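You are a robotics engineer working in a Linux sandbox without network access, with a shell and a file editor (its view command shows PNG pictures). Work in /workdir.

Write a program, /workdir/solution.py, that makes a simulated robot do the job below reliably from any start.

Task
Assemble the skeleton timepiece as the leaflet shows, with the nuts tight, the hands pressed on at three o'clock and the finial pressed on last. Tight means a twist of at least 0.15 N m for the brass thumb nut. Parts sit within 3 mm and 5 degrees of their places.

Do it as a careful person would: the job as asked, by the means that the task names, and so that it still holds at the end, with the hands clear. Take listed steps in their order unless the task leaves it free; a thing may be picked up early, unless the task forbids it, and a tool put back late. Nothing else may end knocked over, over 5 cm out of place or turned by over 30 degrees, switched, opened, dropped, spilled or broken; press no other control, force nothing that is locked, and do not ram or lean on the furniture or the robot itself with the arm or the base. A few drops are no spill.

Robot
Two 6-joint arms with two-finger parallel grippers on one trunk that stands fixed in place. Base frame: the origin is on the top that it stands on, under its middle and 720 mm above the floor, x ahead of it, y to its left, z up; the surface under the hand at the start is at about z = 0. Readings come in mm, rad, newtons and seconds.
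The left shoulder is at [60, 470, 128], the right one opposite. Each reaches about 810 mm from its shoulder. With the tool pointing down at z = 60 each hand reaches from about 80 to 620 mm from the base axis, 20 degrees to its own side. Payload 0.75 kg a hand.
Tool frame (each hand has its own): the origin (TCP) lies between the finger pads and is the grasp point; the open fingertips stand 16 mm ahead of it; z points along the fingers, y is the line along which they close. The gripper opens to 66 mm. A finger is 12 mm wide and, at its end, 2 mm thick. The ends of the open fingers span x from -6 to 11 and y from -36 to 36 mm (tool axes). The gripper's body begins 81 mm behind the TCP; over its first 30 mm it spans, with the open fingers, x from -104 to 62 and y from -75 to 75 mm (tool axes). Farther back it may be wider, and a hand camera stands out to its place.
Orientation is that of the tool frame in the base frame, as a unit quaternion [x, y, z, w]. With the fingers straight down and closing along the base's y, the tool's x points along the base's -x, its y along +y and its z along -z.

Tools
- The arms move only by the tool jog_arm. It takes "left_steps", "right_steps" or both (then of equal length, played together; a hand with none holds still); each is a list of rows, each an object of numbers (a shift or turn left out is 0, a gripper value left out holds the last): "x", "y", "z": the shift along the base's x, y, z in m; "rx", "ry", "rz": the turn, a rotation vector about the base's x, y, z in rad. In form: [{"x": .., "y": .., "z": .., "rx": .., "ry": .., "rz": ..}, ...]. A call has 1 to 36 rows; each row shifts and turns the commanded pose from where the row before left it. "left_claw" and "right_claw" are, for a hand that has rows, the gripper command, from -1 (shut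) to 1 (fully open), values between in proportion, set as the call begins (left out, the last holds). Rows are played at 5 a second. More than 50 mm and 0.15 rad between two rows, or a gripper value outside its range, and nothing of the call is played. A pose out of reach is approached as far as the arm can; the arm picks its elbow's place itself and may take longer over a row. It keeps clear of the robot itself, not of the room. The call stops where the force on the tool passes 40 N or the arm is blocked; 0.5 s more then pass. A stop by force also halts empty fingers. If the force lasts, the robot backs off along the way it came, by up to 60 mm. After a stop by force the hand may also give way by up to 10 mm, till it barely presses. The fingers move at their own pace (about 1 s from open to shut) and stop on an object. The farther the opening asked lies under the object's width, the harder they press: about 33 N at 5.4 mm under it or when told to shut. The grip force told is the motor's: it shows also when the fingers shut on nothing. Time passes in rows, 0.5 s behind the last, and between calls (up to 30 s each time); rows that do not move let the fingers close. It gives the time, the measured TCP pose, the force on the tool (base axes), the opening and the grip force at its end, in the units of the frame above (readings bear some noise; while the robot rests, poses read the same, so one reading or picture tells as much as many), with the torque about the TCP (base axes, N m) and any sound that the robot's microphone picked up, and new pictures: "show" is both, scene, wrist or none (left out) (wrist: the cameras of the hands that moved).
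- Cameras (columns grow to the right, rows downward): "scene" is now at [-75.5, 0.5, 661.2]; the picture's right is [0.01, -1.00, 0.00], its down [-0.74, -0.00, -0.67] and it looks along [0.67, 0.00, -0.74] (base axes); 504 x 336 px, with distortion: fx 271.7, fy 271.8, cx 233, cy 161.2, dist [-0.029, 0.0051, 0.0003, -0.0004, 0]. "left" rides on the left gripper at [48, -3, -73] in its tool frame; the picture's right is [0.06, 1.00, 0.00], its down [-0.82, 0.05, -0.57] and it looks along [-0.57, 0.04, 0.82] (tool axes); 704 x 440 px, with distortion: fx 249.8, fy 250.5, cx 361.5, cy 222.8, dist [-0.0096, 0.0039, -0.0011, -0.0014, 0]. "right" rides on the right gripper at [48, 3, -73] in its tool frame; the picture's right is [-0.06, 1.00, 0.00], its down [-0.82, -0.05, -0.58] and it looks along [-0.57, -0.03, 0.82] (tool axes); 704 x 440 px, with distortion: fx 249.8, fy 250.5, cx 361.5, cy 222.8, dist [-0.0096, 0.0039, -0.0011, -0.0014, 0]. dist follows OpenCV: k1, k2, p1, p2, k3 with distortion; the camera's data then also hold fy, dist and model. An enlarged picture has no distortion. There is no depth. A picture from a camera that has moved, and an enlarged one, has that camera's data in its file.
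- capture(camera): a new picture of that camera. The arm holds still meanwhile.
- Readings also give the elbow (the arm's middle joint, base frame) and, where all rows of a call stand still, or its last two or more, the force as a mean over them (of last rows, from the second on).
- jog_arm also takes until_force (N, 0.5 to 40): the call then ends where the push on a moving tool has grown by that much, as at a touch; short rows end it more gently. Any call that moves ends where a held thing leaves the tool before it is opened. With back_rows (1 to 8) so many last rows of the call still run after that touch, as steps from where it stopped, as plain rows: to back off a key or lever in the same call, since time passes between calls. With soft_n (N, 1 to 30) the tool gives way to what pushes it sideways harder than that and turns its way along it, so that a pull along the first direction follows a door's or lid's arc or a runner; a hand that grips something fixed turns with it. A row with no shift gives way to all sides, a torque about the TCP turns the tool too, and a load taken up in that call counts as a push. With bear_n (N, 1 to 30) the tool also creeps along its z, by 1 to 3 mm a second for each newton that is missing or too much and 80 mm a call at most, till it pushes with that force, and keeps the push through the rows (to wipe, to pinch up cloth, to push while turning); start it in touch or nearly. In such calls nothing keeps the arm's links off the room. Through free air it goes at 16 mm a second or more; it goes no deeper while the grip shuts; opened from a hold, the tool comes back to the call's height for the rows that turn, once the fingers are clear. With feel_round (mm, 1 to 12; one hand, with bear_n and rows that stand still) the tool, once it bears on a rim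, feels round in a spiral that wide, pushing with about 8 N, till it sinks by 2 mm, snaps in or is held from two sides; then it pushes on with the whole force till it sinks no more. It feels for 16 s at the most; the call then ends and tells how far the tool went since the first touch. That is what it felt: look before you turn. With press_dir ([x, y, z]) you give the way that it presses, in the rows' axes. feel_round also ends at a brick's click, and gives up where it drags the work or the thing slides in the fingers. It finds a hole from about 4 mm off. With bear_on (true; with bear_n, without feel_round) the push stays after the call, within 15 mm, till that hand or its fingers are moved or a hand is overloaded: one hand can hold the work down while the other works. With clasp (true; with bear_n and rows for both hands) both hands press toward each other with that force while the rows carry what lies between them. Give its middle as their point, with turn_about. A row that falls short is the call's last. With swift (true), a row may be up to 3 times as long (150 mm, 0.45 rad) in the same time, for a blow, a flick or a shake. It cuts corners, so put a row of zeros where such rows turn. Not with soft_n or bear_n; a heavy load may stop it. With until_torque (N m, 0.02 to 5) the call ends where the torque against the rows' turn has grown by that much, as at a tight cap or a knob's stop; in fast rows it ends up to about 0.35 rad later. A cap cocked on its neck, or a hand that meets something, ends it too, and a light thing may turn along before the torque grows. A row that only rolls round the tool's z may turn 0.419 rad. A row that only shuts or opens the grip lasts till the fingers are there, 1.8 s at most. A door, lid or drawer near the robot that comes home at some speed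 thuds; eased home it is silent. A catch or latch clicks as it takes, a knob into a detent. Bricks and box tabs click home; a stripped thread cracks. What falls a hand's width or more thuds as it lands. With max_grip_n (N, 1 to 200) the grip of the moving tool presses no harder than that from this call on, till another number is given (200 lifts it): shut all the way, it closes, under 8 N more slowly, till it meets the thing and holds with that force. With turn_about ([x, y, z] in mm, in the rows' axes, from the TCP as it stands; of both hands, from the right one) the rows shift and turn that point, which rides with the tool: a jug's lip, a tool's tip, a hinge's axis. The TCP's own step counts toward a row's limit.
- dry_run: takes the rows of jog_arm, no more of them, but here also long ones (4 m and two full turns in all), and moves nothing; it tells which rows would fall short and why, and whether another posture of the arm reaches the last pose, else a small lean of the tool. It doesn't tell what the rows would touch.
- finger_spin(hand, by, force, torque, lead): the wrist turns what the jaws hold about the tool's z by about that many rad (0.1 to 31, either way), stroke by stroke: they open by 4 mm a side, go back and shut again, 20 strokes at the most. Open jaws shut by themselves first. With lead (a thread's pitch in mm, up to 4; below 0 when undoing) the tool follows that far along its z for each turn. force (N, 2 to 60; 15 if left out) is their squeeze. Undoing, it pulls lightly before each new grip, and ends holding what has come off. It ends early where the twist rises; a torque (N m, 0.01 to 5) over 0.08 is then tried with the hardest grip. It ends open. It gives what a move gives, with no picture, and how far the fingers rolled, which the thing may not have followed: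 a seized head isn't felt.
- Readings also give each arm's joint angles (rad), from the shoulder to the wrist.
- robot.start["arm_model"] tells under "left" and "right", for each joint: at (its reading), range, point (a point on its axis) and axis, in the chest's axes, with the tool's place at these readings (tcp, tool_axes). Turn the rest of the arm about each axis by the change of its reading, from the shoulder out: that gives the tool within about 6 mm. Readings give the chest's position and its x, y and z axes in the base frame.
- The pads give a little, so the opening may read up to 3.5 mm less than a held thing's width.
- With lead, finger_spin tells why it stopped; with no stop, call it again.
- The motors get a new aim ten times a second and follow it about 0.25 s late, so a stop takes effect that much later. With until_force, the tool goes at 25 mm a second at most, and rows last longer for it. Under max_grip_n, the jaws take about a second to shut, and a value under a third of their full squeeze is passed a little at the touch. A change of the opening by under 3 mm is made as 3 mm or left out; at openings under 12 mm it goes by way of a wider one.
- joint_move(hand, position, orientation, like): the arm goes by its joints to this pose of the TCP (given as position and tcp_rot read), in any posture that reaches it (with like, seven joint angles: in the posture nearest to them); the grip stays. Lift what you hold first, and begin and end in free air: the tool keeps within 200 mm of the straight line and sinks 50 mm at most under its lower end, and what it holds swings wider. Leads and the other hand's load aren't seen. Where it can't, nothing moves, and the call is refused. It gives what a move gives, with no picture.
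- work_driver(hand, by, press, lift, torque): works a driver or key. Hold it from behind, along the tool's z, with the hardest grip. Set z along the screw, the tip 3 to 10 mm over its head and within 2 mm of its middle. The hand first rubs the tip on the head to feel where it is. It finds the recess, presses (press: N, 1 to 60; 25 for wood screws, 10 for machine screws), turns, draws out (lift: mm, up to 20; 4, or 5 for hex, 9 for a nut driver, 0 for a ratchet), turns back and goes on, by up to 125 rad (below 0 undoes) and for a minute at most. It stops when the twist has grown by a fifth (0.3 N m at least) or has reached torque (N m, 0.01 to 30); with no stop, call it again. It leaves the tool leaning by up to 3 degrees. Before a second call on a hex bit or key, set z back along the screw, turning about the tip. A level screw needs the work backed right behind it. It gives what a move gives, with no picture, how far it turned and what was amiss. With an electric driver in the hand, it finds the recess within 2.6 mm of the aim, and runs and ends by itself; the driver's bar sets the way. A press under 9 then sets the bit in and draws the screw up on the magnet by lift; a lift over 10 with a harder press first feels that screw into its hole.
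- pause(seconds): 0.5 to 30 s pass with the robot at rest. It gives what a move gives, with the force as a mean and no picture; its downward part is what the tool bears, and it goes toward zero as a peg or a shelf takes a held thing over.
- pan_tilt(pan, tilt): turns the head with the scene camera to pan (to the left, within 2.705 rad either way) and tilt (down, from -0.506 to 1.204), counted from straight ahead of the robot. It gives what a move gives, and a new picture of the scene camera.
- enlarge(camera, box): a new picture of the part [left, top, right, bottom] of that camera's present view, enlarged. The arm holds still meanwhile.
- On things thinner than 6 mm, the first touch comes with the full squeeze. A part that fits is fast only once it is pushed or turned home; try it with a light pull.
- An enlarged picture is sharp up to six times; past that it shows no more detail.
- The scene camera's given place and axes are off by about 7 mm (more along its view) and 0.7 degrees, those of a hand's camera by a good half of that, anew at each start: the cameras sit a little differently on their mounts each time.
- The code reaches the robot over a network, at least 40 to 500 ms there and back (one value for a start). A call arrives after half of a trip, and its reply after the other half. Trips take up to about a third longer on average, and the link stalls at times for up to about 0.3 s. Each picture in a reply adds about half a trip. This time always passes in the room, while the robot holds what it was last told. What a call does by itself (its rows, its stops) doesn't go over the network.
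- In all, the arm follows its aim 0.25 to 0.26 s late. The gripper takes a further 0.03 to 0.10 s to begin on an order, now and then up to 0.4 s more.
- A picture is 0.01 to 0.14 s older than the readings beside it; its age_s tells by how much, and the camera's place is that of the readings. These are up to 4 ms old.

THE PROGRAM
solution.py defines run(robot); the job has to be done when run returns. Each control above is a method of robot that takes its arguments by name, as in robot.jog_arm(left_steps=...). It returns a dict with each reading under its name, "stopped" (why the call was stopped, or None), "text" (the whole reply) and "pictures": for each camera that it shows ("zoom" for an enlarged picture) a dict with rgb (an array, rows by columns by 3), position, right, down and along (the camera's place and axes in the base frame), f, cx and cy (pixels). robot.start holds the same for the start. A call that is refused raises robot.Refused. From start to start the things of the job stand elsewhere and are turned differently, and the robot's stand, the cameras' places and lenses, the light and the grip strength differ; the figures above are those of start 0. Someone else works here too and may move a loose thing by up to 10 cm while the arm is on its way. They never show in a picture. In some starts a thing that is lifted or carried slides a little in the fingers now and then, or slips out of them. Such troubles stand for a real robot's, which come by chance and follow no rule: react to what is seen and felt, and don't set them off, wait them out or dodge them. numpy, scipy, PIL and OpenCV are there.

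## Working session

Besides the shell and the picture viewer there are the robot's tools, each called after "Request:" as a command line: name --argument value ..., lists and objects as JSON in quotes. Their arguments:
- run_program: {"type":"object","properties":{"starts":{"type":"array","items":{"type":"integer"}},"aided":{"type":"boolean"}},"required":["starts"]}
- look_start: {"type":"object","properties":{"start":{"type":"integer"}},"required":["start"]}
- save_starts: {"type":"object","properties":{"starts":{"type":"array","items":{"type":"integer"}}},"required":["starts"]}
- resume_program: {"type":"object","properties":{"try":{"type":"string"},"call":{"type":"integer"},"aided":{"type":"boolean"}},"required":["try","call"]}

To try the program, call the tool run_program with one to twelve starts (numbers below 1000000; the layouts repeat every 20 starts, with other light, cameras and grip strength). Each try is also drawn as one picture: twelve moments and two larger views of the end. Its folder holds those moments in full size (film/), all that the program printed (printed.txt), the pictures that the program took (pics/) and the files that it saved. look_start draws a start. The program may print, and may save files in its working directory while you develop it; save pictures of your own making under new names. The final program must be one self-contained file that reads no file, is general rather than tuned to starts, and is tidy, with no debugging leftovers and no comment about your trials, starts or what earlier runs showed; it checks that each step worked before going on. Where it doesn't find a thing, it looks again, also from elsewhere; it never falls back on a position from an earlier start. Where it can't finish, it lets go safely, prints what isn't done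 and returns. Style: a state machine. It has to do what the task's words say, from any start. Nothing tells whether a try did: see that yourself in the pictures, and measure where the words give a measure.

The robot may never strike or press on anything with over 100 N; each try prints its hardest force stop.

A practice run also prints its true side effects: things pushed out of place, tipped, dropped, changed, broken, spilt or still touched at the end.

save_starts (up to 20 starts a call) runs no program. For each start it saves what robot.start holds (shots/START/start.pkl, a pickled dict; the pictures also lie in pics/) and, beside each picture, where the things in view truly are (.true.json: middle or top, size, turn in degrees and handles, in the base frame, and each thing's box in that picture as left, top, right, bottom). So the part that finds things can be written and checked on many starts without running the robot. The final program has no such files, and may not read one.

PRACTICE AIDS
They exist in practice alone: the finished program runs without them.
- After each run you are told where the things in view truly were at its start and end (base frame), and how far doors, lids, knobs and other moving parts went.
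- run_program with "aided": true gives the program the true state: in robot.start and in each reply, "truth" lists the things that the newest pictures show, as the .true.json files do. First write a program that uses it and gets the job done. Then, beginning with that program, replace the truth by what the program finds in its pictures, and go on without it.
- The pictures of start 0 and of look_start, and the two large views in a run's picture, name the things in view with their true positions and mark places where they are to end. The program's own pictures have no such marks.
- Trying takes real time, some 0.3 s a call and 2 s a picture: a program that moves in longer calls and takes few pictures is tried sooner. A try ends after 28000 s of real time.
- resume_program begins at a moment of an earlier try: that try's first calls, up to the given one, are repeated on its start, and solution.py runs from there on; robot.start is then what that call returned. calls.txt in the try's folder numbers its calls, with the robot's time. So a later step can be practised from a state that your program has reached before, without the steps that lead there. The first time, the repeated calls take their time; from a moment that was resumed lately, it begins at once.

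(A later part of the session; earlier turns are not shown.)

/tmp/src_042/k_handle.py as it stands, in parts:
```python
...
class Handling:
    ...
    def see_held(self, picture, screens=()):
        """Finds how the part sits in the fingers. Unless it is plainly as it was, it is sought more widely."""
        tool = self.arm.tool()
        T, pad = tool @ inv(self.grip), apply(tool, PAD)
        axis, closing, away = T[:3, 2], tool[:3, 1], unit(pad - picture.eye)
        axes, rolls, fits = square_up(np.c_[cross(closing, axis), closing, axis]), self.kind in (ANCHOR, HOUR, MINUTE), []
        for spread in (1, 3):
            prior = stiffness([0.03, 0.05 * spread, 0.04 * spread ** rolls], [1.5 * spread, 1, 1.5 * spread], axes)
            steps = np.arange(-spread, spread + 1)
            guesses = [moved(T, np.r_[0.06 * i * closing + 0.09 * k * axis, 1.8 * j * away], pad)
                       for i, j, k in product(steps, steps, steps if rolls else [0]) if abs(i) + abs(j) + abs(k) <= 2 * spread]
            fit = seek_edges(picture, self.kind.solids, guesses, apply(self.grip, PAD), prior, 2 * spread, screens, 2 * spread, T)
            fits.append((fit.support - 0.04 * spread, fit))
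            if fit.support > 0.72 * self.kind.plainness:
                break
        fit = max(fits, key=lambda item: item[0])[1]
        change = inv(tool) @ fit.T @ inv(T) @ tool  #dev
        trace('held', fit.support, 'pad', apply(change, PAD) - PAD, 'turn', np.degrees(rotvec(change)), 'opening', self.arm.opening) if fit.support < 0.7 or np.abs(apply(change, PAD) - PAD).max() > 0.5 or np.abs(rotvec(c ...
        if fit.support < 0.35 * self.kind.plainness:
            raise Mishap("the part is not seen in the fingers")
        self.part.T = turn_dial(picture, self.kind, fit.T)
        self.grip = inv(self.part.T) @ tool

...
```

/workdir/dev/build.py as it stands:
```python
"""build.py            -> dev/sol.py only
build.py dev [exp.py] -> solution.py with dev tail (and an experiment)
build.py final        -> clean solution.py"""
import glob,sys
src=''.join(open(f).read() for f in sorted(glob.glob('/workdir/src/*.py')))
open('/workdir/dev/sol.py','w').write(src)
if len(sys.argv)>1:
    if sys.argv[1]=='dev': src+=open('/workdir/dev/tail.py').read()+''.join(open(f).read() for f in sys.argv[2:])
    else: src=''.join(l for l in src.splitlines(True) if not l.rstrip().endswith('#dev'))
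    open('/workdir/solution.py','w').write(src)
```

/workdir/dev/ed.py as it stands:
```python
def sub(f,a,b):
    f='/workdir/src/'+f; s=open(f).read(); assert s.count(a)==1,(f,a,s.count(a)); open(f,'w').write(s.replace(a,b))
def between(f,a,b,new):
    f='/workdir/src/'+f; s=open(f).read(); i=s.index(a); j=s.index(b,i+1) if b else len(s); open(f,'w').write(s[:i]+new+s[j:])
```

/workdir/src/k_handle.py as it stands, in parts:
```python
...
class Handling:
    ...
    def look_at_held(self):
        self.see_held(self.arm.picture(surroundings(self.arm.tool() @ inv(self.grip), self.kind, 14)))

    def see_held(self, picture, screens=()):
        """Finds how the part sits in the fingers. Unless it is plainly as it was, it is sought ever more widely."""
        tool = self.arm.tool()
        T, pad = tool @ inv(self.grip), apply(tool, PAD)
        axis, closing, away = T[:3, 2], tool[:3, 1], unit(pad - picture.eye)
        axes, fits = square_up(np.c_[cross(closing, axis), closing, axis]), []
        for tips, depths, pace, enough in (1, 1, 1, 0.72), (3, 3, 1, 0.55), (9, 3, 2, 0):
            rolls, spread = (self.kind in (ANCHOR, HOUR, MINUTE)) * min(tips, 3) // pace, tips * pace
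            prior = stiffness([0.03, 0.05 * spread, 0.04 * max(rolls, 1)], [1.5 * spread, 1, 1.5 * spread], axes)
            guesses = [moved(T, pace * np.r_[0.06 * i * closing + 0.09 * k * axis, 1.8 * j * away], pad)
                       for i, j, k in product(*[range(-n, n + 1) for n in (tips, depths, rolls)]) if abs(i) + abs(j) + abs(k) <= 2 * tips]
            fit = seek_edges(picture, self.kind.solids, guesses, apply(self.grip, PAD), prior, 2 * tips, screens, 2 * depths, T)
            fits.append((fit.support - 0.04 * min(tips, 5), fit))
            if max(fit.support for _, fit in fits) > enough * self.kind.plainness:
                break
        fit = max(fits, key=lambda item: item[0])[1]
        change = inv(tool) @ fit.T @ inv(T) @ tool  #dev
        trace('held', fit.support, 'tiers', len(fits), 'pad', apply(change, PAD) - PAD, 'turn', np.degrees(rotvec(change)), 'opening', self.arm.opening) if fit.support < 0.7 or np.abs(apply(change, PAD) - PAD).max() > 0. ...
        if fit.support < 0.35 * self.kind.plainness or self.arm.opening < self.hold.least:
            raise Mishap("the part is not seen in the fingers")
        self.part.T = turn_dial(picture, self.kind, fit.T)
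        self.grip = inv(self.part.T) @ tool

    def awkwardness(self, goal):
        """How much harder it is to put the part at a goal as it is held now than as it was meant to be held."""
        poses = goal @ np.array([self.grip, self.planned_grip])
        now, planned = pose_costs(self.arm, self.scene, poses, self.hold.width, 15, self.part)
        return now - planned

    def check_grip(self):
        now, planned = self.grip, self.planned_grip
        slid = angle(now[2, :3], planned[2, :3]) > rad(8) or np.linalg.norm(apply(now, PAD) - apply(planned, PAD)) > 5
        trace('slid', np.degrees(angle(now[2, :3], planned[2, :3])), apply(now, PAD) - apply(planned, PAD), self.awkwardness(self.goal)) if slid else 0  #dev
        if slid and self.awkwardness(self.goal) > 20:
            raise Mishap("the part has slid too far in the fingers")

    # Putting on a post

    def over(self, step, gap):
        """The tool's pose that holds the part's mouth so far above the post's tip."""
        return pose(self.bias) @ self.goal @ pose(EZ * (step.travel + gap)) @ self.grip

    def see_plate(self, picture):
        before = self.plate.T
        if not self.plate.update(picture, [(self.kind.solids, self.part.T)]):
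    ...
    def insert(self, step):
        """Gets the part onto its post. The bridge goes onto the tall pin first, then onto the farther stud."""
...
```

```bash
cd /workdir && cat > /tmp/e3.py <<'EOF'
import sys; sys.path.insert(0,'/workdir/dev')
from ed import *
old=open('/tmp/src_042/k_handle.py').read()
i=old.index('    def see_held(self'); j=old.index('    # Putting on a post')
between('k_handle.py','    def see_held(self','    def awkwardness',old[i:j])
sub('k_handle.py','if fit.support < 0.35 * self.kind.plainness:','if fit.support < 0.44 * self.kind.plainness or self.arm.opening < self.hold.least:')
sub('k_handle.py','self.kind, 14)))','self.kind, 10)))')
EOF
python /tmp/e3.py && python dev/build.py && cat src/e_search.py | sed -n 1,260p
```

```text
# ----------------------------------------------------------- finding things

def ramp(x, zero, one):
    return np.clip((x - zero) / (one - zero), 0, 1)


def grown(mask, radius):
    return cv2.distanceTransform((mask == 0).astype(np.uint8), cv2.DIST_L2, 5) <= radius


def bulky(mask, density):
    """The parts of a mask that are far larger than any part of the timepiece."""
    return grown(~grown(~mask, 38 * density), 40 * density) & mask


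def mat_colour(picture):
    """The colour of the blue mat in a picture, or None if too little of it shows."""
    rgb = picture.rgb[::4, ::4].reshape(-1, 3).astype(float)
    blue = (rgb[:, 2] > 1.2 * rgb[:, 0]) & (rgb[:, 2] > 0.97 * rgb[:, 1]) & (rgb[:, 1] > 55)
    return np.median(rgb[blue], axis=0) if blue.mean() > 0.04 else None


class Plan:
    """A picture laid out on a level round a point, each cell rated as brass, steel, dark or ground."""

    def __init__(self, picture, mat, centre, half, density):
        self.picture, self.level, self.density = picture, centre[2], density
        self.origin = centre[:2] - half
        x, y = np.meshgrid(*[np.arange(low, high, 1 / density) for low, high in zip(self.origin, centre[:2] + half)])
        self.points = np.dstack([x, y, np.full(x.shape, self.level)]).astype(np.float32)
        uv = picture.project(self.points)
        self.seen = picture.shows(uv, 0)
        blur = max(0.5 * picture.f[0] / (picture.eye[2] - self.level) / density, 0.5)
        rgb = picture.sample(cv2.GaussianBlur(picture.rgb.astype(np.float32), (0, 0), blur), uv)
        r, g, b = np.moveaxis(np.log((rgb + 6) / np.float32(mat + 6)), 2, 0)
        red, yellow = ramp(r - g, 0.06, 0.18), ramp(r - b, 0.78, 1.05)
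        dark = ramp(r, -0.8, -1.15) * (1 - red * yellow)
        share = np.dstack([red * yellow, red * (1 - yellow) * (1 - dark), dark, (1 - red) * (1 - dark)])
        self.ground = share[..., GROUND] * self.seen
        self.blue = (self.ground > 0.7) & (b - g > -0.25)
        self.worth = (share - 0.4 * share[..., GROUND:] - np.float32([0.3, 0.1, 0.3, 0.35])) * self.seen[..., None]

    def cells(self, X):
        eye = self.picture.eye
        X = eye + (X - eye) * ((self.level - eye[2]) / np.minimum(X[:, 2:] - eye[2], -20))
        return (X[:, :2] - self.origin) * self.density

    def stamp(self, kind, T):
        """A painting of a part at pose T with ground round it, and the cell where its corner lies."""
        eye, border = apply(inv(T), self.picture.eye), int(np.ceil((1.5 + 0.08 * kind.radius) * self.density))
        cells = self.cells(apply(T, kind.corners))
        corner = np.floor(cells.min(0)).astype(int) - border
        image = np.zeros(tuple((np.ceil(cells.max(0)).astype(int) - corner + border + 1)[::-1]) + (4,), np.float32)

        def outline(X):
            return cv2.convexHull(np.round((self.cells(apply(T, X)) - corner) * 8).astype(np.int32))

        for solid, corners in sorted(kind.painted, key=lambda item: -abs(eye[2] - (item[0].z0 + item[0].z1) / 2)):
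            outlines = [outline(corners)]
            if solid.bore:
                outlines.append(outline(ring(solid.bore, solid.z1 if eye[2] > solid.z0 else solid.z0, 16)))
            cv2.fillPoly(image, outlines, tuple(np.eye(4)[solid.colour]), shift=3)
            if 0 < solid.bore < 5:
                cv2.fillConvexPoly(image, outlines[1], (0, 0.3, 0.7, 0), shift=3)
        body = image.sum(2)
        image[..., GROUND] = cv2.dilate(body, np.ones((2 * border + 1,) * 2, np.uint8)) - body
        return image, corner

    def match(self, kind, T, reach):
        """Slides a part's painting by up to `reach` mm; gives the area that it explains (mm2) and its pose."""
        stamp, corner = self.stamp(kind, T)
        n = int(np.ceil(reach * self.density))
        shift = np.float32([[1, 0, n - corner[0]], [0, 1, n - corner[1]]])
        window = cv2.warpAffine(self.worth, shift, (stamp.shape[1] + 2 * n, stamp.shape[0] + 2 * n), flags=cv2.INTER_NEAREST)
        _, best, _, place = cv2.minMaxLoc(cv2.matchTemplate(window, stamp, cv2.TM_CCORR))
        height = self.picture.eye[2]
        nearness = (height - apply(T, kind.centre)[2]) / (height - self.level)
        return best / self.density ** 2, pose(np.r_[(np.array(place) - n) / self.density * nearness, 0]) @ T

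    def most(self, kind, T):
        """The area that a part's painting at pose T could explain at best."""
        return (self.stamp(kind, T)[0] @ [0.7, 0.9, 0.7, 0.25]).sum() / self.density ** 2

    def level_at(self, point):
        """The height of what lies round a point: the mat, the table, or something between."""
        near = (np.linalg.norm(self.points[..., :2] - point[:2], axis=2) < 32) & (self.ground > 0.7)
        return MAT * (self.blue[near].sum() + 1) / (near.sum() + 1)

    def covered(self, things, margin=4):
        """The cells that these things cover in this view."""
        mask = np.zeros(self.seen.shape, np.uint8)
        for thing in things:
            for corners in thing.kind.lumps:
                cv2.fillConvexPoly(mask, cv2.convexHull(np.round(self.cells(apply(thing.T, corners))).astype(np.int32)), 1)
        return grown(mask, margin * self.density)

    def strange(self):
        """How surely each cell shows something other than ground."""
        return (ramp(self.ground, 0.7, 0.3) * self.seen).astype(np.float32)

    def small(self):
        """The same, without bulky things and long straight ones."""
        strange, length = self.strange(), int(85 * self.density) | 1
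        closed = cv2.morphologyEx(strange, cv2.MORPH_CLOSE, np.ones((3, 3), np.uint8))
        slight = ~bulky((closed > 0.5) | ~self.seen, self.density)
        straight = [cv2.morphologyEx(closed * slight, cv2.MORPH_OPEN, np.ones(shape, np.uint8)) for shape in ((1, length), (length, 1))]
        return np.maximum(strange - cv2.dilate(np.maximum(*straight), np.ones((3, 3), np.uint8)), 0) * slight

    def within(self, reach):
        return np.linalg.norm(self.points - self.picture.eye, axis=2) < reach

    def spots(self, things, reach):
        """Points near the middle of the view where something small and unknown stands out, and how much."""
        small = self.small() * ~self.covered(things)
        fine, broad = (cv2.GaussianBlur(small, (0, 0), width * self.density) for width in (4, 12))
        merit = (fine + 0.5 * broad) * self.within(reach) * (fine > 0.3)
        while merit.max() > 0:
            best = np.unravel_index(merit.argmax(), merit.shape)
            yield self.points[best].astype(float), float(fine[best])
            cv2.circle(merit, (int(best[1]), int(best[0])), int(24 * self.density), 0, -1)


def postures(kind, tilts):
    """Rotations of a part, spread over these tilts."""
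    spins = np.arange(0, 2 * np.pi, np.pi / 4 if np.sin(max(tilts)) > 0.01 else np.pi / 12) if kind.keyed and kind is not DIAL else [0]
    for tilt in tilts:
        if tilt <= np.pi / 2 + 0.01 or not kind.reversible:
            for way in np.linspace(0, 2 * np.pi, max(1, round((32 if len(tilts) == 1 else 16) * np.sin(tilt))), endpoint=False):
                for spin in spins:
                    yield rot(tilt * np.array([np.cos(way), np.sin(way), 0])) @ rot(EZ * spin)


def resting(kind, R, eye, point, level):
    """The pose of a part, turned by R, that touches a level and has its middle on the ray from the eye to a point."""
    height = level - ((kind.corners - kind.centre) @ R[2]).min()
    middle = eye + (point - eye) * (height - eye[2]) / (point[2] - eye[2])
    return pose(middle - R @ kind.centre, R)


def best_matches(plan, kind, point, tilts, reach, count):
    """The poses in which a part, lying about a point, best explains the colours there, each after its merit."""
    level = plan.level_at(point)

    def attempt(R, near, reach):
        return plan.match(kind, resting(kind, R, plan.picture.eye, near, level), reach)

    matches = []
    for area, T in sorted((attempt(R, point, reach) for R in postures(kind, tilts)), key=lambda match: -match[0]):
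        if len(matches) < count and all(angle(T[:3, 2], other[:3, 2]) > 0.6 for _, other in matches):
            matches.append((area, T))
    for step in (0.2, 0.1, 0.05) * (len(tilts) > 1):
        for i, (_, T) in enumerate(matches):
            turns = np.vstack([np.zeros(3), T[:3, :3].T[:2 + kind.keyed], -T[:3, :3].T[:2 + kind.keyed]]) * step
            matches[i] = max((attempt(rot(v) @ T[:3, :3], apply(T, kind.centre), 3) for v in turns), key=lambda match: match[0])
    return matches


def refine(picture, kind, T, screens=(), reach=2.5, tilt=0.08, depth=5, enough=0.0):
    """Fits a part's edges, starting from a pose that may be some mm and degrees off."""
    middle, (x, y, z) = apply(T, kind.centre), T[:3, :3].T
    away = unit(middle - picture.eye)
    axes = [tilt * x, tilt * y] * (tilt > 0.03) + [0.09 * z] * (kind.keyed and kind is not DIAL)
    turns = [np.zeros(3)] + axes + [-v for v in axes]
    guesses = [moved(T, np.r_[v, d * away], middle) for v in turns for d in (-depth, 0, depth)]
    prior = stiffness([tilt + 0.005, tilt + 0.005, 0.1], 4, T[:3, :3])
    return seek_edges(picture, kind.solids, guesses, kind.centre, prior, reach, screens, enough=enough)


def turn_dial(picture, kind, T):
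    """A dial's pose turned so that its x points at the red numeral, if that shows. Other parts are left as they are."""
    if kind is not DIAL:
        return T
    X = np.stack([ring(r, DIAL.height, 720) for r in np.arange(14, 25.1, 0.5)])
    uv = picture.project(apply(T, X))
    rgb, seen = picture.sample(picture.rgb.astype(np.float32), uv) + 10, picture.shows(uv)
    red, light = np.log(rgb[..., 0] / rgb[..., 1]), rgb[..., 0] / np.median(rgb[..., 0])
    ink = ramp(red - np.median(red), 0.2, 0.45) * seen * (light > 0.45)
    toward = np.tensordot(ink, unit(X[..., :2]), 2)
    if np.linalg.norm(toward) < max(36, 0.7 * ink.sum()):
        return T
    strokes = cv2.morphologyEx(np.tile(light[-6:], 3), cv2.MORPH_BLACKHAT, np.ones((1, 15), np.uint8))[:, 720:1440]
    strokes = cv2.GaussianBlur(np.tile((strokes * seen[-6:]).mean(0), 3)[None].astype(np.float32), (0, 0), 1.5)[0, 720:1440]
    near = int(round(np.degrees(heading(toward)) * 2)) + np.arange(-14, 15)
    ticks = [60 * hour for hour in range(12) if hour % 3]
    return T @ turn(EZ * rad(near[strokes[(near[:, None] + ticks) % 720].sum(1).argmax()] / 2))


class Guess:
    """A part that may lie in a picture, with how well its edges and its colours agree."""

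    def __init__(self, plan, kind, T, screens, tilt):
        fit = refine(plan.picture, kind, T, screens, tilt=tilt)
        for wider in (0.25, 0.15) * (tilt > 0):
            if 0.4 < fit.support / kind.plainness < 0.8:
                fit = max(fit, refine(plan.picture, kind, fit.T, screens, tilt=wider), key=lambda fit: fit.support)
        self.kind, self.T = kind, turn_dial(plan.picture, kind, fit.T)
        area = plan.match(kind, fit.T, 1)[0]
        lowest = apply(fit.T, kind.corners)[:, 2].min()
        likeness = np.sqrt(ramp(area / plan.most(kind, fit.T) / kind.vividness, 0.4, 0.9))
        plausible = likeness * (TABLE - 9 < lowest < MAT + 12)
        self.trust = fit.support / kind.plainness * plausible * (1 if tilt == 0 and fit.T[2, 2] > 0 else 0.85)
        self.merit = self.trust ** 6 * area
        if kind.radius < 20 or abs(fit.T[2, 2]) > 0.998:
            level = MAT if lowest + plan.level_at(fit.pivot) > MAT + TABLE else TABLE
            self.T = resting(kind, self.T[:3, :3], plan.picture.eye, fit.pivot, level)


class Sighting:
    """A close picture of a point where a part may lie."""

    def __init__(self, picture, mat, point):
        self.picture, self.mat, self.point = picture, mat, point

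    def lay_out(self, others):
        """The picture's plan, and the other things that may hide some of it."""
        plan = Plan(self.picture, self.mat, self.point, 75, 1.25)
        others = [thing for thing in others if np.linalg.norm(thing.middle - self.point) < 70 + thing.kind.radius]
        plan.worth[plan.covered(others, 0)] *= 0.2
        return plan, [(thing.kind.solids, thing.T) for thing in others]

    def weigh(self, guess, others):
        """How far this picture bears out a guess made from another."""
        plan, screens = self.lay_out(others)
        return Guess(plan, guess.kind, refine(self.picture, guess.kind, guess.T, screens, 7, 0.06).T, screens, 0.05).trust

    def identify(self, kinds, others, tipped):
        """The best guess at which of these kinds of part it is, standing flat or (if `tipped`) lying anyhow."""
        plan, screens = self.lay_out(others)
        matches = []
        for kind in kinds:
            reach = min(30, 10 + kind.radius)
            ways = [([0], 1, 0)] + [([np.pi], 1, 0)] * (kind is NUT or tipped and kind is not BELL and not kind.reversible)
            if kind is BELL:
                ways.append((rad([0, 20]), 1, 0.08))
            elif tipped:
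                ways += [([0], 1, 0.25), (rad([90]), 1, 0.08), (rad(np.arange(20, 161, 20)), 3, 0.08)]
            for tilts, count, leeway in ways:
                for area, T in best_matches(plan, kind, self.point, tilts, reach, count):
                    likeness = area / plan.most(kind, T) / kind.vividness
                    if likeness > 0.5:
                        matches.append((min(likeness, 1.2) * np.sqrt(area), kind, T, leeway))
        matches.sort(key=lambda match: -match[0])
        guesses = [Guess(plan, kind, T, screens, leeway) for _, kind, T, leeway in matches[:12 if tipped else 7]]
        best = max(guesses, key=lambda guess: guess.merit, default=None)
        return best and max((guess for guess in guesses if guess.kind is best.kind), key=lambda guess: guess.trust)


def seek_bridge(picture, mat, near, reach, others):
    """Looks for the bridge in a wide picture; gives its fit or None."""
    plan, T = Plan(picture, mat, near[:3, 3], reach + 140, 0.4), near
    plan.worth[plan.covered(others)] = 0
    for reach, turns in (reach, np.arange(-1.56, 1.57, 0.06)), (8, np.arange(-0.04, 0.05, 0.01)):
        area, T = max((plan.match(BRIDGE, T @ turn(EZ * a), reach) for a in turns), key=lambda match: match[0])
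    if area < 2000:
        return None
    return max((fit_edges([picture], BRIDGE.solids, T @ turn(EZ * a), BRIDGE.centre, stiffness(0.02, 8), (5, 4, 3, 2, 2))
                for a in (0, np.pi)), key=lambda fit: fit.support)
```

```bash
cd /workdir; echo "99 99 120" > dev/stop.txt; python dev/build.py dev && python -m pyflakes dev/sol.py 2>/dev/null | head; python -c "import ast;ast.parse(open('solution.py').read())"
```

```text
(no output)
```

Request:
run_program --starts '[21,22,24,30,32,33,36,37]' --aided true

```text
start 21: the program ran to its end; ended at 1579 s after 1256 calls; force stops 0; side effects: none; picture: runs/043_start21/film.png
truly, at the start (base frame, mm): mainspring barrel middle [540.0, 387.0, 30.0], turned 137.0 degrees; center wheel middle [380.0, 398.0, 22.0], turned 32.0 degrees; third wheel middle [410.0, 284.0, 32.0], turned -179.0 degrees; fourth wheel middle [479.0, 180.0, 32.0], turned -100.0 degrees; escape wheel middle [346.0, 265.0, 32.0], turned 38.0 degrees; pallet anchor middle [331.0, 197.0, 32.0], turned -90.0 degrees; brass pillar middle [306.0, 335.0, 33.0], turned -90.0 degrees; brass pillar middle [252.0, 167.0, 33.0], turned 29.0 degrees; bridge bar middle [281.0, 0.0, 24.0], turned -90.0 degrees; clock face middle [422.0, -353.0, 19.0], turned -101.0 degrees; bell stem middle [514.0, -77.0, 35.0], turned 4.0 degrees; steel bell middle [481.0, -270.0, 20.0], turned -90.0 degrees; brass thumb nut middle [271.0, -180.0, 17.0], turned 70.0 degrees; brass thumb nut middle [331.0, -242.0, 17.0], turned 33.0 degrees; brass thumb nut middle [316.0, -330.0, 17.0], turned -90.0 degrees; short hour pointer middle [406.0, -195.0, 15.0], turned -90.0 degrees
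truly, at the end (base frame, mm): mainspring barrel middle [396.0, 75.0, 58.0], turned 83.0 degrees; center wheel middle [396.0, 37.0, 58.0], turned -32.0 degrees; third wheel middle [395.0, 4.0, 58.0], turned -65.0 degrees; fourth wheel middle [396.0, -26.0, 58.0], turned -147.0 degrees; pallet anchor middle [396.0, -73.0, 58.0], turned -90.0 degrees; brass pillar middle [395.0, -107.0, 58.0], turned 157.0 degrees; brass pillar middle [396.0, 118.0, 58.0], turned 163.0 degrees; bridge bar middle [395.0, 6.0, 85.0], turned -90.0 degrees; clock face middle [395.0, 38.0, 91.0], turned -89.0 degrees; bell stem middle [455.0, -50.0, 61.0], turned 50.0 degrees; steel bell middle [456.0, -50.0, 78.0], turned -56.0 degrees; brass thumb nut middle [396.0, 118.0, 95.0], turned 37.0 degrees; brass thumb nut middle [455.0, -50.0, 94.0], turned 25.0 degrees; short hour pointer middle [396.0, 32.0, 104.0], turned -90.0 degrees; long minute pointer middle [405.0, 38.0, 114.0], turned -91.0 degrees; brass finial middle [396.0, 38.0, 126.0], turned -39.0 degrees
#1256 calls 1256 robot time 1578.7 wall 4777 cpu 145

start 22: the program ran to its end; ended at 1610 s after 1141 calls; force stops 0; side effects: none; picture: runs/043_start22/film.png
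truly, at the start (base frame, mm): mainspring barrel middle [520.0, 388.0, 32.0], turned -176.0 degrees; center wheel middle [386.0, 335.0, 32.0], turned -90.0 degrees; third wheel middle [492.0, 224.0, 32.0], turned 115.0 degrees; fourth wheel middle [411.0, 190.0, 32.0], turned -90.0 degrees; escape wheel middle [231.0, -35.0, 32.0], turned 26.0 degrees; pallet anchor middle [335.0, 205.0, 32.0], turned 50.0 degrees; brass pillar middle [298.0, 378.0, 33.0], turned 33.0 degrees; brass pillar middle [190.0, 29.0, 23.0], turned 103.0 degrees; bridge bar middle [281.0, 0.0, 24.0], turned -90.0 degrees; clock face middle [382.0, -395.0, 15.0], turned -86.0 degrees; bell stem middle [511.0, -161.0, 35.0], turned -55.0 degrees; steel bell middle [481.0, -270.0, 20.0], turned -90.0 degrees; brass thumb nut middle [269.0, -177.0, 17.0], turned 93.0 degrees; brass thumb nut middle [321.0, -284.0, 17.0], turned 169.0 degrees; brass thumb nut middle [316.0, -330.0, 17.0], turned -90.0 degrees; short hour pointer middle [369.0, -195.0, 15.0], turned -143.0 degrees
truly, at the end (base frame, mm): mainspring barrel middle [396.0, 74.0, 58.0], turned 124.0 degrees; center wheel middle [395.0, 38.0, 58.0], turned -124.0 degrees; third wheel middle [395.0, 3.0, 58.0], turned 69.0 degrees; fourth wheel middle [395.0, -27.0, 58.0], turned 134.0 degrees; escape wheel middle [394.0, -53.0, 58.0], turned 5.0 degrees; pallet anchor middle [395.0, -74.0, 58.0], turned -90.0 degrees; brass pillar middle [396.0, 117.0, 58.0], turned 145.0 degrees; brass pillar middle [395.0, -106.0, 58.0], turned 111.0 degrees; bridge bar middle [395.0, 5.0, 85.0], turned -90.0 degrees; clock face middle [395.0, 37.0, 91.0], turned -90.0 degrees; steel bell middle [454.0, -51.0, 78.0], turned -61.0 degrees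; brass thumb nut middle [396.0, 117.0, 95.0], turned 55.0 degrees; brass thumb nut middle [455.0, -51.0, 94.0], turned 156.0 degrees; brass thumb nut middle [394.0, -107.0, 95.0], turned -50.0 degrees; short hour pointer middle [395.0, 32.0, 104.0], turned -90.0 degrees; long minute pointer middle [405.0, 37.0, 114.0], turned -91.0 degrees
#1141 calls 1141 robot time 1610.1 wall 4990 cpu 140

start 24: the program ran to its end; ended at 1273 s after 829 calls; force stops 1, the hardest at 40 N; side effects: none; picture: runs/043_start24/film.png
truly, at the start (base frame, mm): mainspring barrel middle [540.0, 312.0, 30.0], turned -147.0 degrees; center wheel middle [386.0, 285.0, 32.0], turned -90.0 degrees; third wheel middle [476.0, 200.0, 32.0], turned -90.0 degrees; fourth wheel middle [430.0, 121.0, 32.0], turned 92.0 degrees; pallet anchor middle [331.0, 147.0, 32.0], turned -90.0 degrees; brass pillar middle [254.0, 373.0, 8.0], turned 1.0 degrees; brass pillar middle [261.0, 114.0, 33.0], turned -135.0 degrees; bridge bar middle [281.0, -50.0, 24.0], turned -90.0 degrees; clock face middle [372.0, -453.0, 12.0], turned 161.0 degrees; bell stem middle [511.0, -222.0, 35.0], turned -58.0 degrees; steel bell middle [487.0, -352.0, 20.0], turned 45.0 degrees; brass thumb nut middle [307.0, -217.0, 17.0], turned 57.0 degrees; brass thumb nut middle [334.0, -340.0, 17.0], turned 130.0 degrees; brass thumb nut middle [316.0, -380.0, 17.0], turned -90.0 degrees; short hour pointer middle [419.0, -212.0, 15.0], turned -134.0 degrees; long minute pointer middle [363.0, -446.0, 5.0], turned -80.0 degrees
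truly, at the end (base frame, mm): mainspring barrel middle [391.0, 33.0, 58.0], turned 145.0 degrees; center wheel middle [391.0, -5.0, 58.0], turned -122.0 degrees; third wheel middle [391.0, -39.0, 58.0], turned 113.0 degrees; fourth wheel middle [390.0, -68.0, 58.0], turned 156.0 degrees; escape wheel middle [391.0, -95.0, 58.0], turned 78.0 degrees; pallet anchor middle [391.0, -115.0, 58.0], turned -91.0 degrees; brass pillar middle [391.0, -148.0, 59.0], turned 148.0 degrees; brass pillar middle [390.0, 75.0, 59.0], turned 11.0 degrees; bridge bar middle [390.0, -37.0, 117.0], turned -90.0 degrees; clock face middle [372.0, -454.0, 12.0], turned 162.0 degrees; bell stem middle [451.0, -92.0, 61.0], turned -103.0 degrees; steel bell middle [451.0, -93.0, 78.0], turned 89.0 degrees; brass thumb nut middle [307.0, -217.0, 17.0], turned 57.0 degrees; brass thumb nut middle [334.0, -340.0, 17.0], turned 130.0 degrees; brass thumb nut middle [316.0, -380.0, 17.0], turned -90.0 degrees; short hour pointer middle [419.0, -211.0, 15.0], turned -134.0 degrees
#545 step 11, insert: the part has slid too far in the fingers
#613 step 11, insert: stopped in row 2 (left hand): the force on the tool passed its limit at 40 N (the readings are from after the stop); the commanded pose is now the measured one
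#614 step 11, put_back: stopped in row 2 (left hand): the held thing left the tool; the commanded pose is now the measured one
#829 not done: bridge bar, brass thumb nut, brass thumb nut, brass thumb nut, clock face, hour hand, minute hand, finial
#829 calls 829 robot time 1272.6 wall 2683 cpu 154

start 30: the program ran to its end; ended at 2156 s after 1348 calls; force stops 1, the hardest at 40 N; side effects: none; picture: runs/043_start30/film.png
truly, at the start (base frame, mm): mainspring barrel middle [476.0, 335.0, 32.0], turned -90.0 degrees; center wheel middle [387.0, 374.0, 32.0], turned 152.0 degrees; third wheel middle [476.0, 250.0, 32.0], turned -90.0 degrees; fourth wheel middle [411.0, 190.0, 32.0], turned -90.0 degrees; escape wheel middle [261.0, 161.0, 32.0], turned -134.0 degrees; pallet anchor middle [358.0, 196.0, 32.0], turned 101.0 degrees; brass pillar middle [255.0, 381.0, 33.0], turned 57.0 degrees; bridge bar middle [281.0, 0.0, 24.0], turned -90.0 degrees; clock face middle [389.0, -251.0, 18.0], turned -36.0 degrees; bell stem middle [501.0, -214.0, 35.0], turned 59.0 degrees; steel bell middle [393.0, -386.0, 20.0], turned -82.0 degrees; brass thumb nut middle [241.0, -157.0, 17.0], turned 127.0 degrees; brass thumb nut middle [326.0, -260.0, 17.0], turned -90.0 degrees; brass thumb nut middle [334.0, -418.0, 7.0], turned -111.0 degrees; short hour pointer middle [416.0, -179.0, 15.0], turned 160.0 degrees; brass finial middle [497.0, -319.0, 17.0], turned -27.0 degrees
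truly, at the end (base frame, mm): mainspring barrel middle [397.0, 75.0, 58.0], turned -148.0 degrees; center wheel middle [397.0, 38.0, 58.0], turned 126.0 degrees; third wheel middle [397.0, 4.0, 58.0], turned -158.0 degrees; fourth wheel middle [397.0, -26.0, 58.0], turned 135.0 degrees; escape wheel middle [397.0, -52.0, 58.0], turned -125.0 degrees; pallet anchor middle [397.0, -73.0, 58.0], turned -90.0 degrees; brass pillar middle [397.0, 117.0, 58.0], turned 154.0 degrees; brass pillar middle [397.0, -105.0, 58.0], turned -157.0 degrees; bridge bar middle [396.0, 7.0, 85.0], turned -90.0 degrees; clock face middle [397.0, 37.0, 91.0], turned -89.0 degrees; bell stem middle [457.0, -50.0, 61.0], turned 114.0 degrees; steel bell middle [457.0, -49.0, 78.0], turned -97.0 degrees; brass thumb nut middle [397.0, 118.0, 95.0], turned 101.0 degrees; brass thumb nut middle [397.0, -106.0, 95.0], turned -35.0 degrees; brass thumb nut middle [457.0, -50.0, 94.0], turned -150.0 degrees; short hour pointer middle [397.0, 33.0, 104.0], turned -91.0 degrees
#167 step 2, pick: it is not where it was
#912 step 14, align: the plate is not where it was
#1348 calls 1348 robot time 2156.1 wall 6108 cpu 203

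start 32: the program ran to its end; ended at 2400 s after 1731 calls; force stops 0; side effects: none; picture: runs/043_start32/film.png
truly, at the start (base frame, mm): mainspring barrel middle [514.0, 438.0, 32.0], turned -146.0 degrees; center wheel middle [386.0, 385.0, 32.0], turned -90.0 degrees; third wheel middle [437.0, 293.0, 32.0], turned 126.0 degrees; fourth wheel middle [419.0, 230.0, 32.0], turned 1.0 degrees; pallet anchor middle [354.0, 246.0, 32.0], turned -118.0 degrees; brass pillar middle [293.0, 466.0, 8.0], turned 1.0 degrees; bridge bar middle [281.0, 50.0, 24.0], turned -90.0 degrees; clock face middle [388.0, -226.0, 18.0], turned -119.0 degrees; bell stem middle [403.0, -164.0, 35.0], turned 83.0 degrees; steel bell middle [481.0, -220.0, 20.0], turned -90.0 degrees; brass thumb nut middle [326.0, -140.0, 17.0], turned -90.0 degrees; brass thumb nut middle [326.0, -210.0, 17.0], turned -90.0 degrees; brass thumb nut middle [314.0, -353.0, 11.0], turned -4.0 degrees; short hour pointer middle [494.0, -105.0, 15.0], turned 172.0 degrees; long minute pointer middle [416.0, -200.0, 15.0], turned -90.0 degrees; brass finial middle [488.0, -280.0, 17.0], turned 108.0 degrees
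truly, at the end (base frame, mm): mainspring barrel middle [396.0, 124.0, 58.0], turned 125.0 degrees; center wheel middle [396.0, 87.0, 58.0], turned -115.0 degrees; third wheel middle [395.0, 53.0, 58.0], turned 170.0 degrees; fourth wheel middle [396.0, 23.0, 58.0], turned -31.0 degrees; escape wheel middle [396.0, -4.0, 58.0], turned -170.0 degrees; pallet anchor middle [396.0, -24.0, 58.0], turned -90.0 degrees; brass pillar middle [396.0, -57.0, 58.0], turned -101.0 degrees; brass pillar middle [395.0, 167.0, 58.0], turned -33.0 degrees; bridge bar middle [395.0, 54.0, 85.0], turned -90.0 degrees; clock face middle [395.0, 87.0, 91.0], turned -91.0 degrees; steel bell middle [456.0, -1.0, 78.0], turned -23.0 degrees; brass thumb nut middle [395.0, 167.0, 95.0], turned -127.0 degrees; brass thumb nut middle [396.0, -57.0, 95.0], turned -56.0 degrees; brass thumb nut middle [456.0, -1.0, 94.0], turned 138.0 degrees; short hour pointer middle [391.0, 91.0, 103.0], turned -87.0 degrees; long minute pointer middle [416.0, -200.0, 15.0], turned -91.0 degrees
#227 step 3, pick: the fingers were stopped on their way down
#318 step 5, pick: it is not where it was
#610 step 11, regrip: the fingers were stopped on their way down
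#628 step 11, regrip: the fingers were stopped on their way down
#704 step 12, screw: the fingers were stopped on their way down
#1158 step 15, pick: the fingers were stopped on their way down
#1264 step 16, align: the part is not seen in the fingers
#1383 step 16, check: the part is not seen on its post
#1731 not done: hour hand, minute hand, finial
#1731 calls 1731 robot time 2399.7 wall 6450 cpu 443

start 33: the program ran to its end; ended at 775 s after 522 calls; force stops 0; side effects: none; picture: runs/043_start33/film.png
truly, at the start (base frame, mm): mainspring barrel middle [543.0, 368.0, 29.0], turned 54.0 degrees; center wheel middle [377.0, 408.0, 20.0], turned 168.0 degrees; third wheel middle [492.0, 266.0, 32.0], turned -67.0 degrees; fourth wheel middle [411.0, 190.0, 32.0], turned -90.0 degrees; escape wheel middle [366.0, 255.0, 32.0], turned -90.0 degrees; pallet anchor middle [340.0, 202.0, 32.0], turned 54.0 degrees; brass pillar middle [330.0, 318.0, 33.0], turned 133.0 degrees; brass pillar middle [204.0, 281.0, 33.0], turned -94.0 degrees; bridge bar middle [281.0, 0.0, 24.0], turned -90.0 degrees; bell stem middle [373.0, -187.0, 35.0], turned -152.0 degrees; steel bell middle [501.0, -389.0, 20.0], turned -1.0 degrees; brass thumb nut middle [241.0, -175.0, 17.0], turned -134.0 degrees; brass thumb nut middle [326.0, -260.0, 17.0], turned -90.0 degrees; brass thumb nut middle [316.0, -330.0, 17.0], turned -90.0 degrees; short hour pointer middle [416.0, -175.0, 15.0], turned -152.0 degrees; long minute pointer middle [485.0, -273.0, 15.0], turned -68.0 degrees
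truly, at the end (base frame, mm): mainspring barrel middle [396.0, 75.0, 58.0], turned -17.0 degrees; center wheel middle [377.0, 408.0, 20.0], turned 168.0 degrees; third wheel middle [492.0, 266.0, 32.0], turned -67.0 degrees; fourth wheel middle [411.0, 190.0, 32.0], turned -90.0 degrees; escape wheel middle [366.0, 255.0, 32.0], turned -90.0 degrees; pallet anchor middle [340.0, 202.0, 32.0], turned 54.0 degrees; brass pillar middle [330.0, 318.0, 33.0], turned 133.0 degrees; brass pillar middle [204.0, 281.0, 33.0], turned -94.0 degrees; bridge bar middle [281.0, 0.0, 24.0], turned -90.0 degrees; clock face middle [418.0, -400.0, 12.0], turned 128.0 degrees; bell stem middle [373.0, -187.0, 35.0], turned -152.0 degrees; steel bell middle [501.0, -389.0, 20.0], turned -1.0 degrees; brass thumb nut middle [241.0, -175.0, 17.0], turned -134.0 degrees; brass thumb nut middle [326.0, -260.0, 17.0], turned -90.0 degrees; brass thumb nut middle [316.0, -330.0, 17.0], turned -90.0 degrees; long minute pointer middle [485.0, -273.0, 15.0], turned -68.0 degrees
#522 not done: center wheel, third wheel, fourth wheel, escape wheel, pallet anchor, bell stem, brass pillar, brass pillar, steel bell, bridge bar, brass thumb nut, brass thumb nut, brass thumb nut, clock face, hour hand, minute hand, finial
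#522 calls 522 robot time 775.2 wall 1363 cpu 141

start 36: the program ran to its end; ended at 1518 s after 1182 calls; force stops 0; side effects: none; picture: runs/043_start36/film.png
truly, at the start (base frame, mm): mainspring barrel middle [505.0, 405.0, 28.0], turned -63.0 degrees; center wheel middle [424.0, 402.0, 22.0], turned 0.0 degrees; third wheel middle [460.0, 321.0, 32.0], turned -93.0 degrees; fourth wheel middle [493.0, 175.0, 32.0], turned -165.0 degrees; pallet anchor middle [331.0, 197.0, 32.0], turned -90.0 degrees; brass pillar middle [331.0, 343.0, 33.0], turned 5.0 degrees; bridge bar middle [281.0, 0.0, 24.0], turned -90.0 degrees; clock face middle [423.0, -382.0, 17.0], turned 98.0 degrees; bell stem middle [517.0, -170.0, 35.0], turned 79.0 degrees; steel bell middle [486.0, -295.0, 20.0], turned 62.0 degrees; brass thumb nut middle [253.0, -171.0, 17.0], turned 114.0 degrees; brass thumb nut middle [327.0, -204.0, 17.0], turned -18.0 degrees; brass thumb nut middle [316.0, -330.0, 17.0], turned -90.0 degrees; short hour pointer middle [457.0, -200.0, 15.0], turned -7.0 degrees; long minute pointer middle [426.0, -272.0, 15.0], turned 163.0 degrees; timepiece back plate middle [418.0, 0.0, 68.0], turned -90.0 degrees
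truly, at the end (base frame, mm): mainspring barrel middle [396.0, 75.0, 58.0], turned -170.0 degrees; center wheel middle [396.0, 37.0, 58.0], turned -34.0 degrees; third wheel middle [396.0, 3.0, 58.0], turned -159.0 degrees; escape wheel middle [396.0, -54.0, 58.0], turned 22.0 degrees; pallet anchor middle [396.0, -73.0, 58.0], turned -90.0 degrees; brass pillar middle [395.0, 118.0, 58.0], turned 103.0 degrees; brass pillar middle [395.0, -107.0, 58.0], turned 34.0 degrees; bridge bar middle [396.0, 5.0, 85.0], turned -90.0 degrees; clock face middle [396.0, 38.0, 91.0], turned -90.0 degrees; steel bell middle [456.0, -50.0, 78.0], turned 95.0 degrees; brass thumb nut middle [396.0, -106.0, 95.0], turned 9.0 degrees; short hour pointer middle [396.0, 32.0, 104.0], turned -91.0 degrees; long minute pointer middle [406.0, 37.0, 114.0], turned -92.0 degrees; brass finial middle [396.0, 38.0, 126.0], turned -54.0 degrees; timepiece leaflet middle [640.0, -285.0, 133.0], turned -90.0 degrees
#1182 calls 1182 robot time 1517.8 wall 4928 cpu 175

start 37: the program ran to its end; ended at 2255 s after 1560 calls; force stops 0; side effects: none; picture: runs/043_start37/film.png
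truly, at the start (base frame, mm): mainspring barrel middle [529.0, 327.0, 32.0], turned 92.0 degrees; center wheel middle [379.0, 426.0, 20.0], turned 128.0 degrees; third wheel middle [360.0, 317.0, 32.0], turned -103.0 degrees; fourth wheel middle [426.0, 175.0, 32.0], turned 16.0 degrees; escape wheel middle [228.0, 96.0, 32.0], turned -72.0 degrees; pallet anchor middle [495.0, 210.0, 32.0], turned -116.0 degrees; brass pillar middle [313.0, 422.0, 8.0], turned 179.0 degrees; brass pillar middle [187.0, -19.0, 23.0], turned -41.0 degrees; bridge bar middle [281.0, 0.0, 24.0], turned -90.0 degrees; clock face middle [350.0, -316.0, 17.0], turned 85.0 degrees; bell stem middle [396.0, -209.0, 35.0], turned -149.0 degrees; steel bell middle [483.0, -257.0, 20.0], turned -79.0 degrees; brass thumb nut middle [250.0, -177.0, 17.0], turned 64.0 degrees; brass thumb nut middle [326.0, -260.0, 17.0], turned -90.0 degrees; brass thumb nut middle [327.0, -379.0, 17.0], turned -147.0 degrees; short hour pointer middle [352.0, -192.0, 15.0], turned 140.0 degrees
truly, at the end (base frame, mm): mainspring barrel middle [357.0, 55.0, 58.0], turned 134.0 degrees; center wheel middle [364.0, 19.0, 58.0], turned -25.0 degrees; third wheel middle [371.0, -14.0, 58.0], turned -149.0 degrees; fourth wheel middle [377.0, -43.0, 58.0], turned 52.0 degrees; escape wheel middle [382.0, -70.0, 58.0], turned -85.0 degrees; pallet anchor middle [387.0, -90.0, 58.0], turned -85.0 degrees; brass pillar middle [392.0, -122.0, 58.0], turned 127.0 degrees; brass pillar middle [348.0, 97.0, 58.0], turned 171.0 degrees; bridge bar middle [369.0, -12.0, 85.0], turned -79.0 degrees; clock face middle [363.0, 19.0, 91.0], turned -77.0 degrees; bell stem middle [439.0, -56.0, 61.0], turned -128.0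 degrees; steel bell middle [439.0, -55.0, 78.0], turned -52.0 degrees; brass thumb nut middle [348.0, 98.0, 95.0], turned 34.0 degrees; brass thumb nut middle [392.0, -122.0, 95.0], turned -38.0 degrees; brass thumb nut middle [440.0, -55.0, 94.0], turned 124.0 degrees; short hour pointer middle [368.0, 15.0, 105.0], turned -47.0 degrees
#160 step 1, pick: the part has slid too far in the fingers
#1152 step 16, regrip: the fingers were stopped on their way down
#1158 step 16, check: the plate is not where it was
#1186 step 16, regrip: the fingers were stopped on their way down
#1202 step 16, regrip: the fingers were stopped on their way down
#1222 step 16, regrip: the fingers were stopped on their way down
#1560 not done: the hour hand may be loose or point aside, minute hand, finial
#1560 calls 1560 robot time 2254.7 wall 5954 cpu 473
```

```bash
cd /workdir; awk '/== bridge/{f=1} f' runs/043_start24/trace.txt | grep -v "reach\|hunch" | cut -c1-130 | head -100
```

```text
#503 == bridge bar right final cost 2.53 pitch 0 h 1.00 from [277.5 -50.2 25.4] 1 to [393.6 -45.5 81. ] 0
#506 find 0.92 [278.7 -51.5 18.5] [1.2 -1.4 -2.9] 0.77
#508 find 0.93 [278.5 -51.5 18.4] [-0.2 0.1 -0.1] 0.69
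#520 shut 19.80 20 [-0.2 -0. 0.9] [1. 0.7 0.4]
#522 held 0.89 pad [-0.6 -0.1 0. ] turn [-0. -0. 0.1] opening 19.80
#525 plate 0.92 74 [0.2 3.3 5.8] [-0. -0.5 -0.1]
#525 offset [-3.7 3.1 19.6] tilt [0.9 0.1 0.7] [14.4 19.3 2.4]
#527 offset [2.4 -2.4 8.2] tilt [-0.2 -0.1 -0.1] [14.4 18.4 1.2]
#529 offset [-1. -0.2 8.2] tilt [0.6 0.7 0.5] [-4.6 -6.4 -7.1]
#531 offset [1. 0.7 8.3] tilt [0.8 0.3 0.4] [9.8 12.2 0.6]
#533 offset [-1. -2.2 5.2] tilt [0. 0.8 0.6] [5.3 5.9 -3. ]
#535 offset [-0.4 -1.5 5.2] tilt [0.3 0.4 0.3] [-2.4 -4.2 -6.5]
#537 offset [-0.2 -1.2 5.7] tilt [0.4 0.3 0.3] [-3.5 -4. -6.6]
#539 offset [0.1 0.5 6. ] tilt [0.9 0. 0.3] [-4.9 -7.4 -3.7]
#541 offset [0.2 0.2 -6.1] tilt [0.4 1. 0.2] [-0.1 -0.5 3.2]
#541 stir
#543 held 0.90 pad [0.2 -0. -0.1] turn [0.5 10.1 0.2] opening 19.80
#543 offset [-0.2 -0.5 -5. ] tilt [9.9 1.8 -0.2] [6.8 7.7 7.7]
#543 blocked; bias [0. 0. 0.]
#545 held 0.90 pad [0.1 0. -0.6] turn [0.2 0. 0. ] opening 19.80
#545 plate 0.92 68 [0.1 -0. 0.9] [-0.1 -0.4 -0. ]
#545 offset [0. 0.3 11.8] tilt [11.6 1. -0.1] [8.9 10.8 -3.1]
#545 slid 12.31 [0.1 -0.9 -2. ] 998.92
#545 !! step 11, insert: the part has slid too far in the fingers
#564 == bridge bar left final cost 12.70 pitch 40 h 3.00 from [278.5 -51.5 22.4] 1 to [392.5 -45.6 81. ] 0
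#568 find 0.94 [278.7 -46.3 21. ] [0.2 5.2 2.6] 0.58
#570 find 0.85 [278.6 -48.2 20. ] [-0. -2. -1.] 0.56
#573 shut 19.80 20 [0.4 -0.3 0.6] [-2.8 5.4 1.7]
#575 held 0.76 pad [-0.7 -0.2 0.1] turn [-0.4 -0.8 0.1] opening 19.80
#578 plate 0.49 59 [0.9 0.3 0.2] [0. -0.2 0.3]
#578 offset [-5.1 -4.1 23.4] tilt [-0.6 -0.1 -1.1] [-1.5 1.2 -2. ]
#580 plate 0.69 101 [0.4 1.5 2.3] [0.1 -0.6 0. ]
#580 offset [0.9 -0.5 6.3] tilt [-0.4 0.7 0.3] [0.9 -2. 1.9]
#582 offset [1.1 -0.3 4.8] tilt [-0.4 0.8 -0.3] [1.5 -0.8 -2.9]
#584 offset [-0.2 -0.3 4.6] tilt [-0.3 1.1 -1.3] [-3.4 2.8 -4.8]
#586 held 0.69 pad [0. -0.1 0.5] turn [0.2 -0.1 -0.2] opening 19.80
#586 offset [-0.3 -2.1 -8.2] tilt [0.4 2.3 -1.3] [-0.7 1.7 -0.3]
#588 held 0.77 pad [-0.8 0.1 -0.3] turn [0.3 0.5 0. ] opening 19.80
#588 plate 0.73 100 [-0.3 0. -1. ] [0.1 -1.1 0.1]
#588 offset [-0.7 -2.7 5.7] tilt [0.4 0.1 -0.4] [11.5 -14.2 -2.7]
#590 offset [1.1 -2.4 4. ] tilt [1.1 -0.2 0.3] [14.3 -18.6 -9.6]
#592 offset [-0.1 -2.1 5.9] tilt [0.3 -0.6 -0.2] [11.7 -17.6 -12.4]
#594 held 0.72 pad [0.7 0.1 -0.4] turn [0.1 -1.3 0.2] opening 19.80
#594 offset [-0.5 -0.4 7.9] tilt [-0.4 -0.7 -0.3] [9.3 -16.2 -13.4]
#596 offset [-0.7 -0.2 5.1] tilt [-0.2 0.2 -0.3] [-2.9 1.1 -1.4]
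#596 stir
#598 offset [-0.1 -0.7 -0.4] tilt [-0. 0.6 -0.1] [0.7 -1.5 0.9]
#598 blocked; bias [0. -1.2 -0.3]
#600 held 0.75 pad [0.1 0. 0.2] turn [-0. 2.7 0. ] opening 19.80
#600 offset [0.3 0.9 -0. ] tilt [2.2 0.3 -0. ] [13.8 -21.2 -8.9]
#602 held 0.76 pad [-0.1 -0. 0.3] turn [0.1 3.2 0. ] opening 19.80
#602 offset [0.3 0.8 0.1] tilt [5.1 -0.1 -0.1] [14.7 -21.6 -9.3]
#604 held 0.74 pad [-0.1 -0. 0.2] turn [0.4 1.5 -0.1] opening 19.80
#604 offset [0. 0.6 0. ] tilt [6.4 0.1 -0.2] [16.7 -24. -10. ]
#606 offset [0. 1. -0.2] tilt [6.6 -0.1 -0.2] [12.3 -18.8 -14.2]
#608 offset [0. 1.4 -0.1] tilt [6.7 -0.4 -0.2] [22.2 -30.3 -12.5]
#610 offset [-0. 1.8 0. ] tilt [6.6 -0.6 -0.2] [20.9 -29.1 -15.6]
#612 offset [-0. 2. 0.1] tilt [6.6 -0.7 -0.2] [21.3 -29.4 -18.3]
#613 !! stopped jog_arm stopped in row 2 (left hand): the force on the tool passed its limit at 40 N (the readings are from after 
#613 !! step 11, insert: stopped in row 2 (left hand): the force on the tool passed its limit at 40 N (the readings are from after
#614 !! stopped jog_arm stopped in row 2 (left hand): the held thing left the tool; the commanded pose is now the measured one
#614 !! step 11, put_back: stopped in row 2 (left hand): the held thing left the tool; the commanded pose is now the measured one
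#734 !! aim lost [-0. 0. -0.1 -0. 0. -0. ]
#829 !! not done: bridge bar, brass thumb nut, brass thumb nut, brass thumb nut, clock face, hour hand, minute hand, finial
#829 !! calls 829 robot time 1272.60 wall 2683 cpu 154
```

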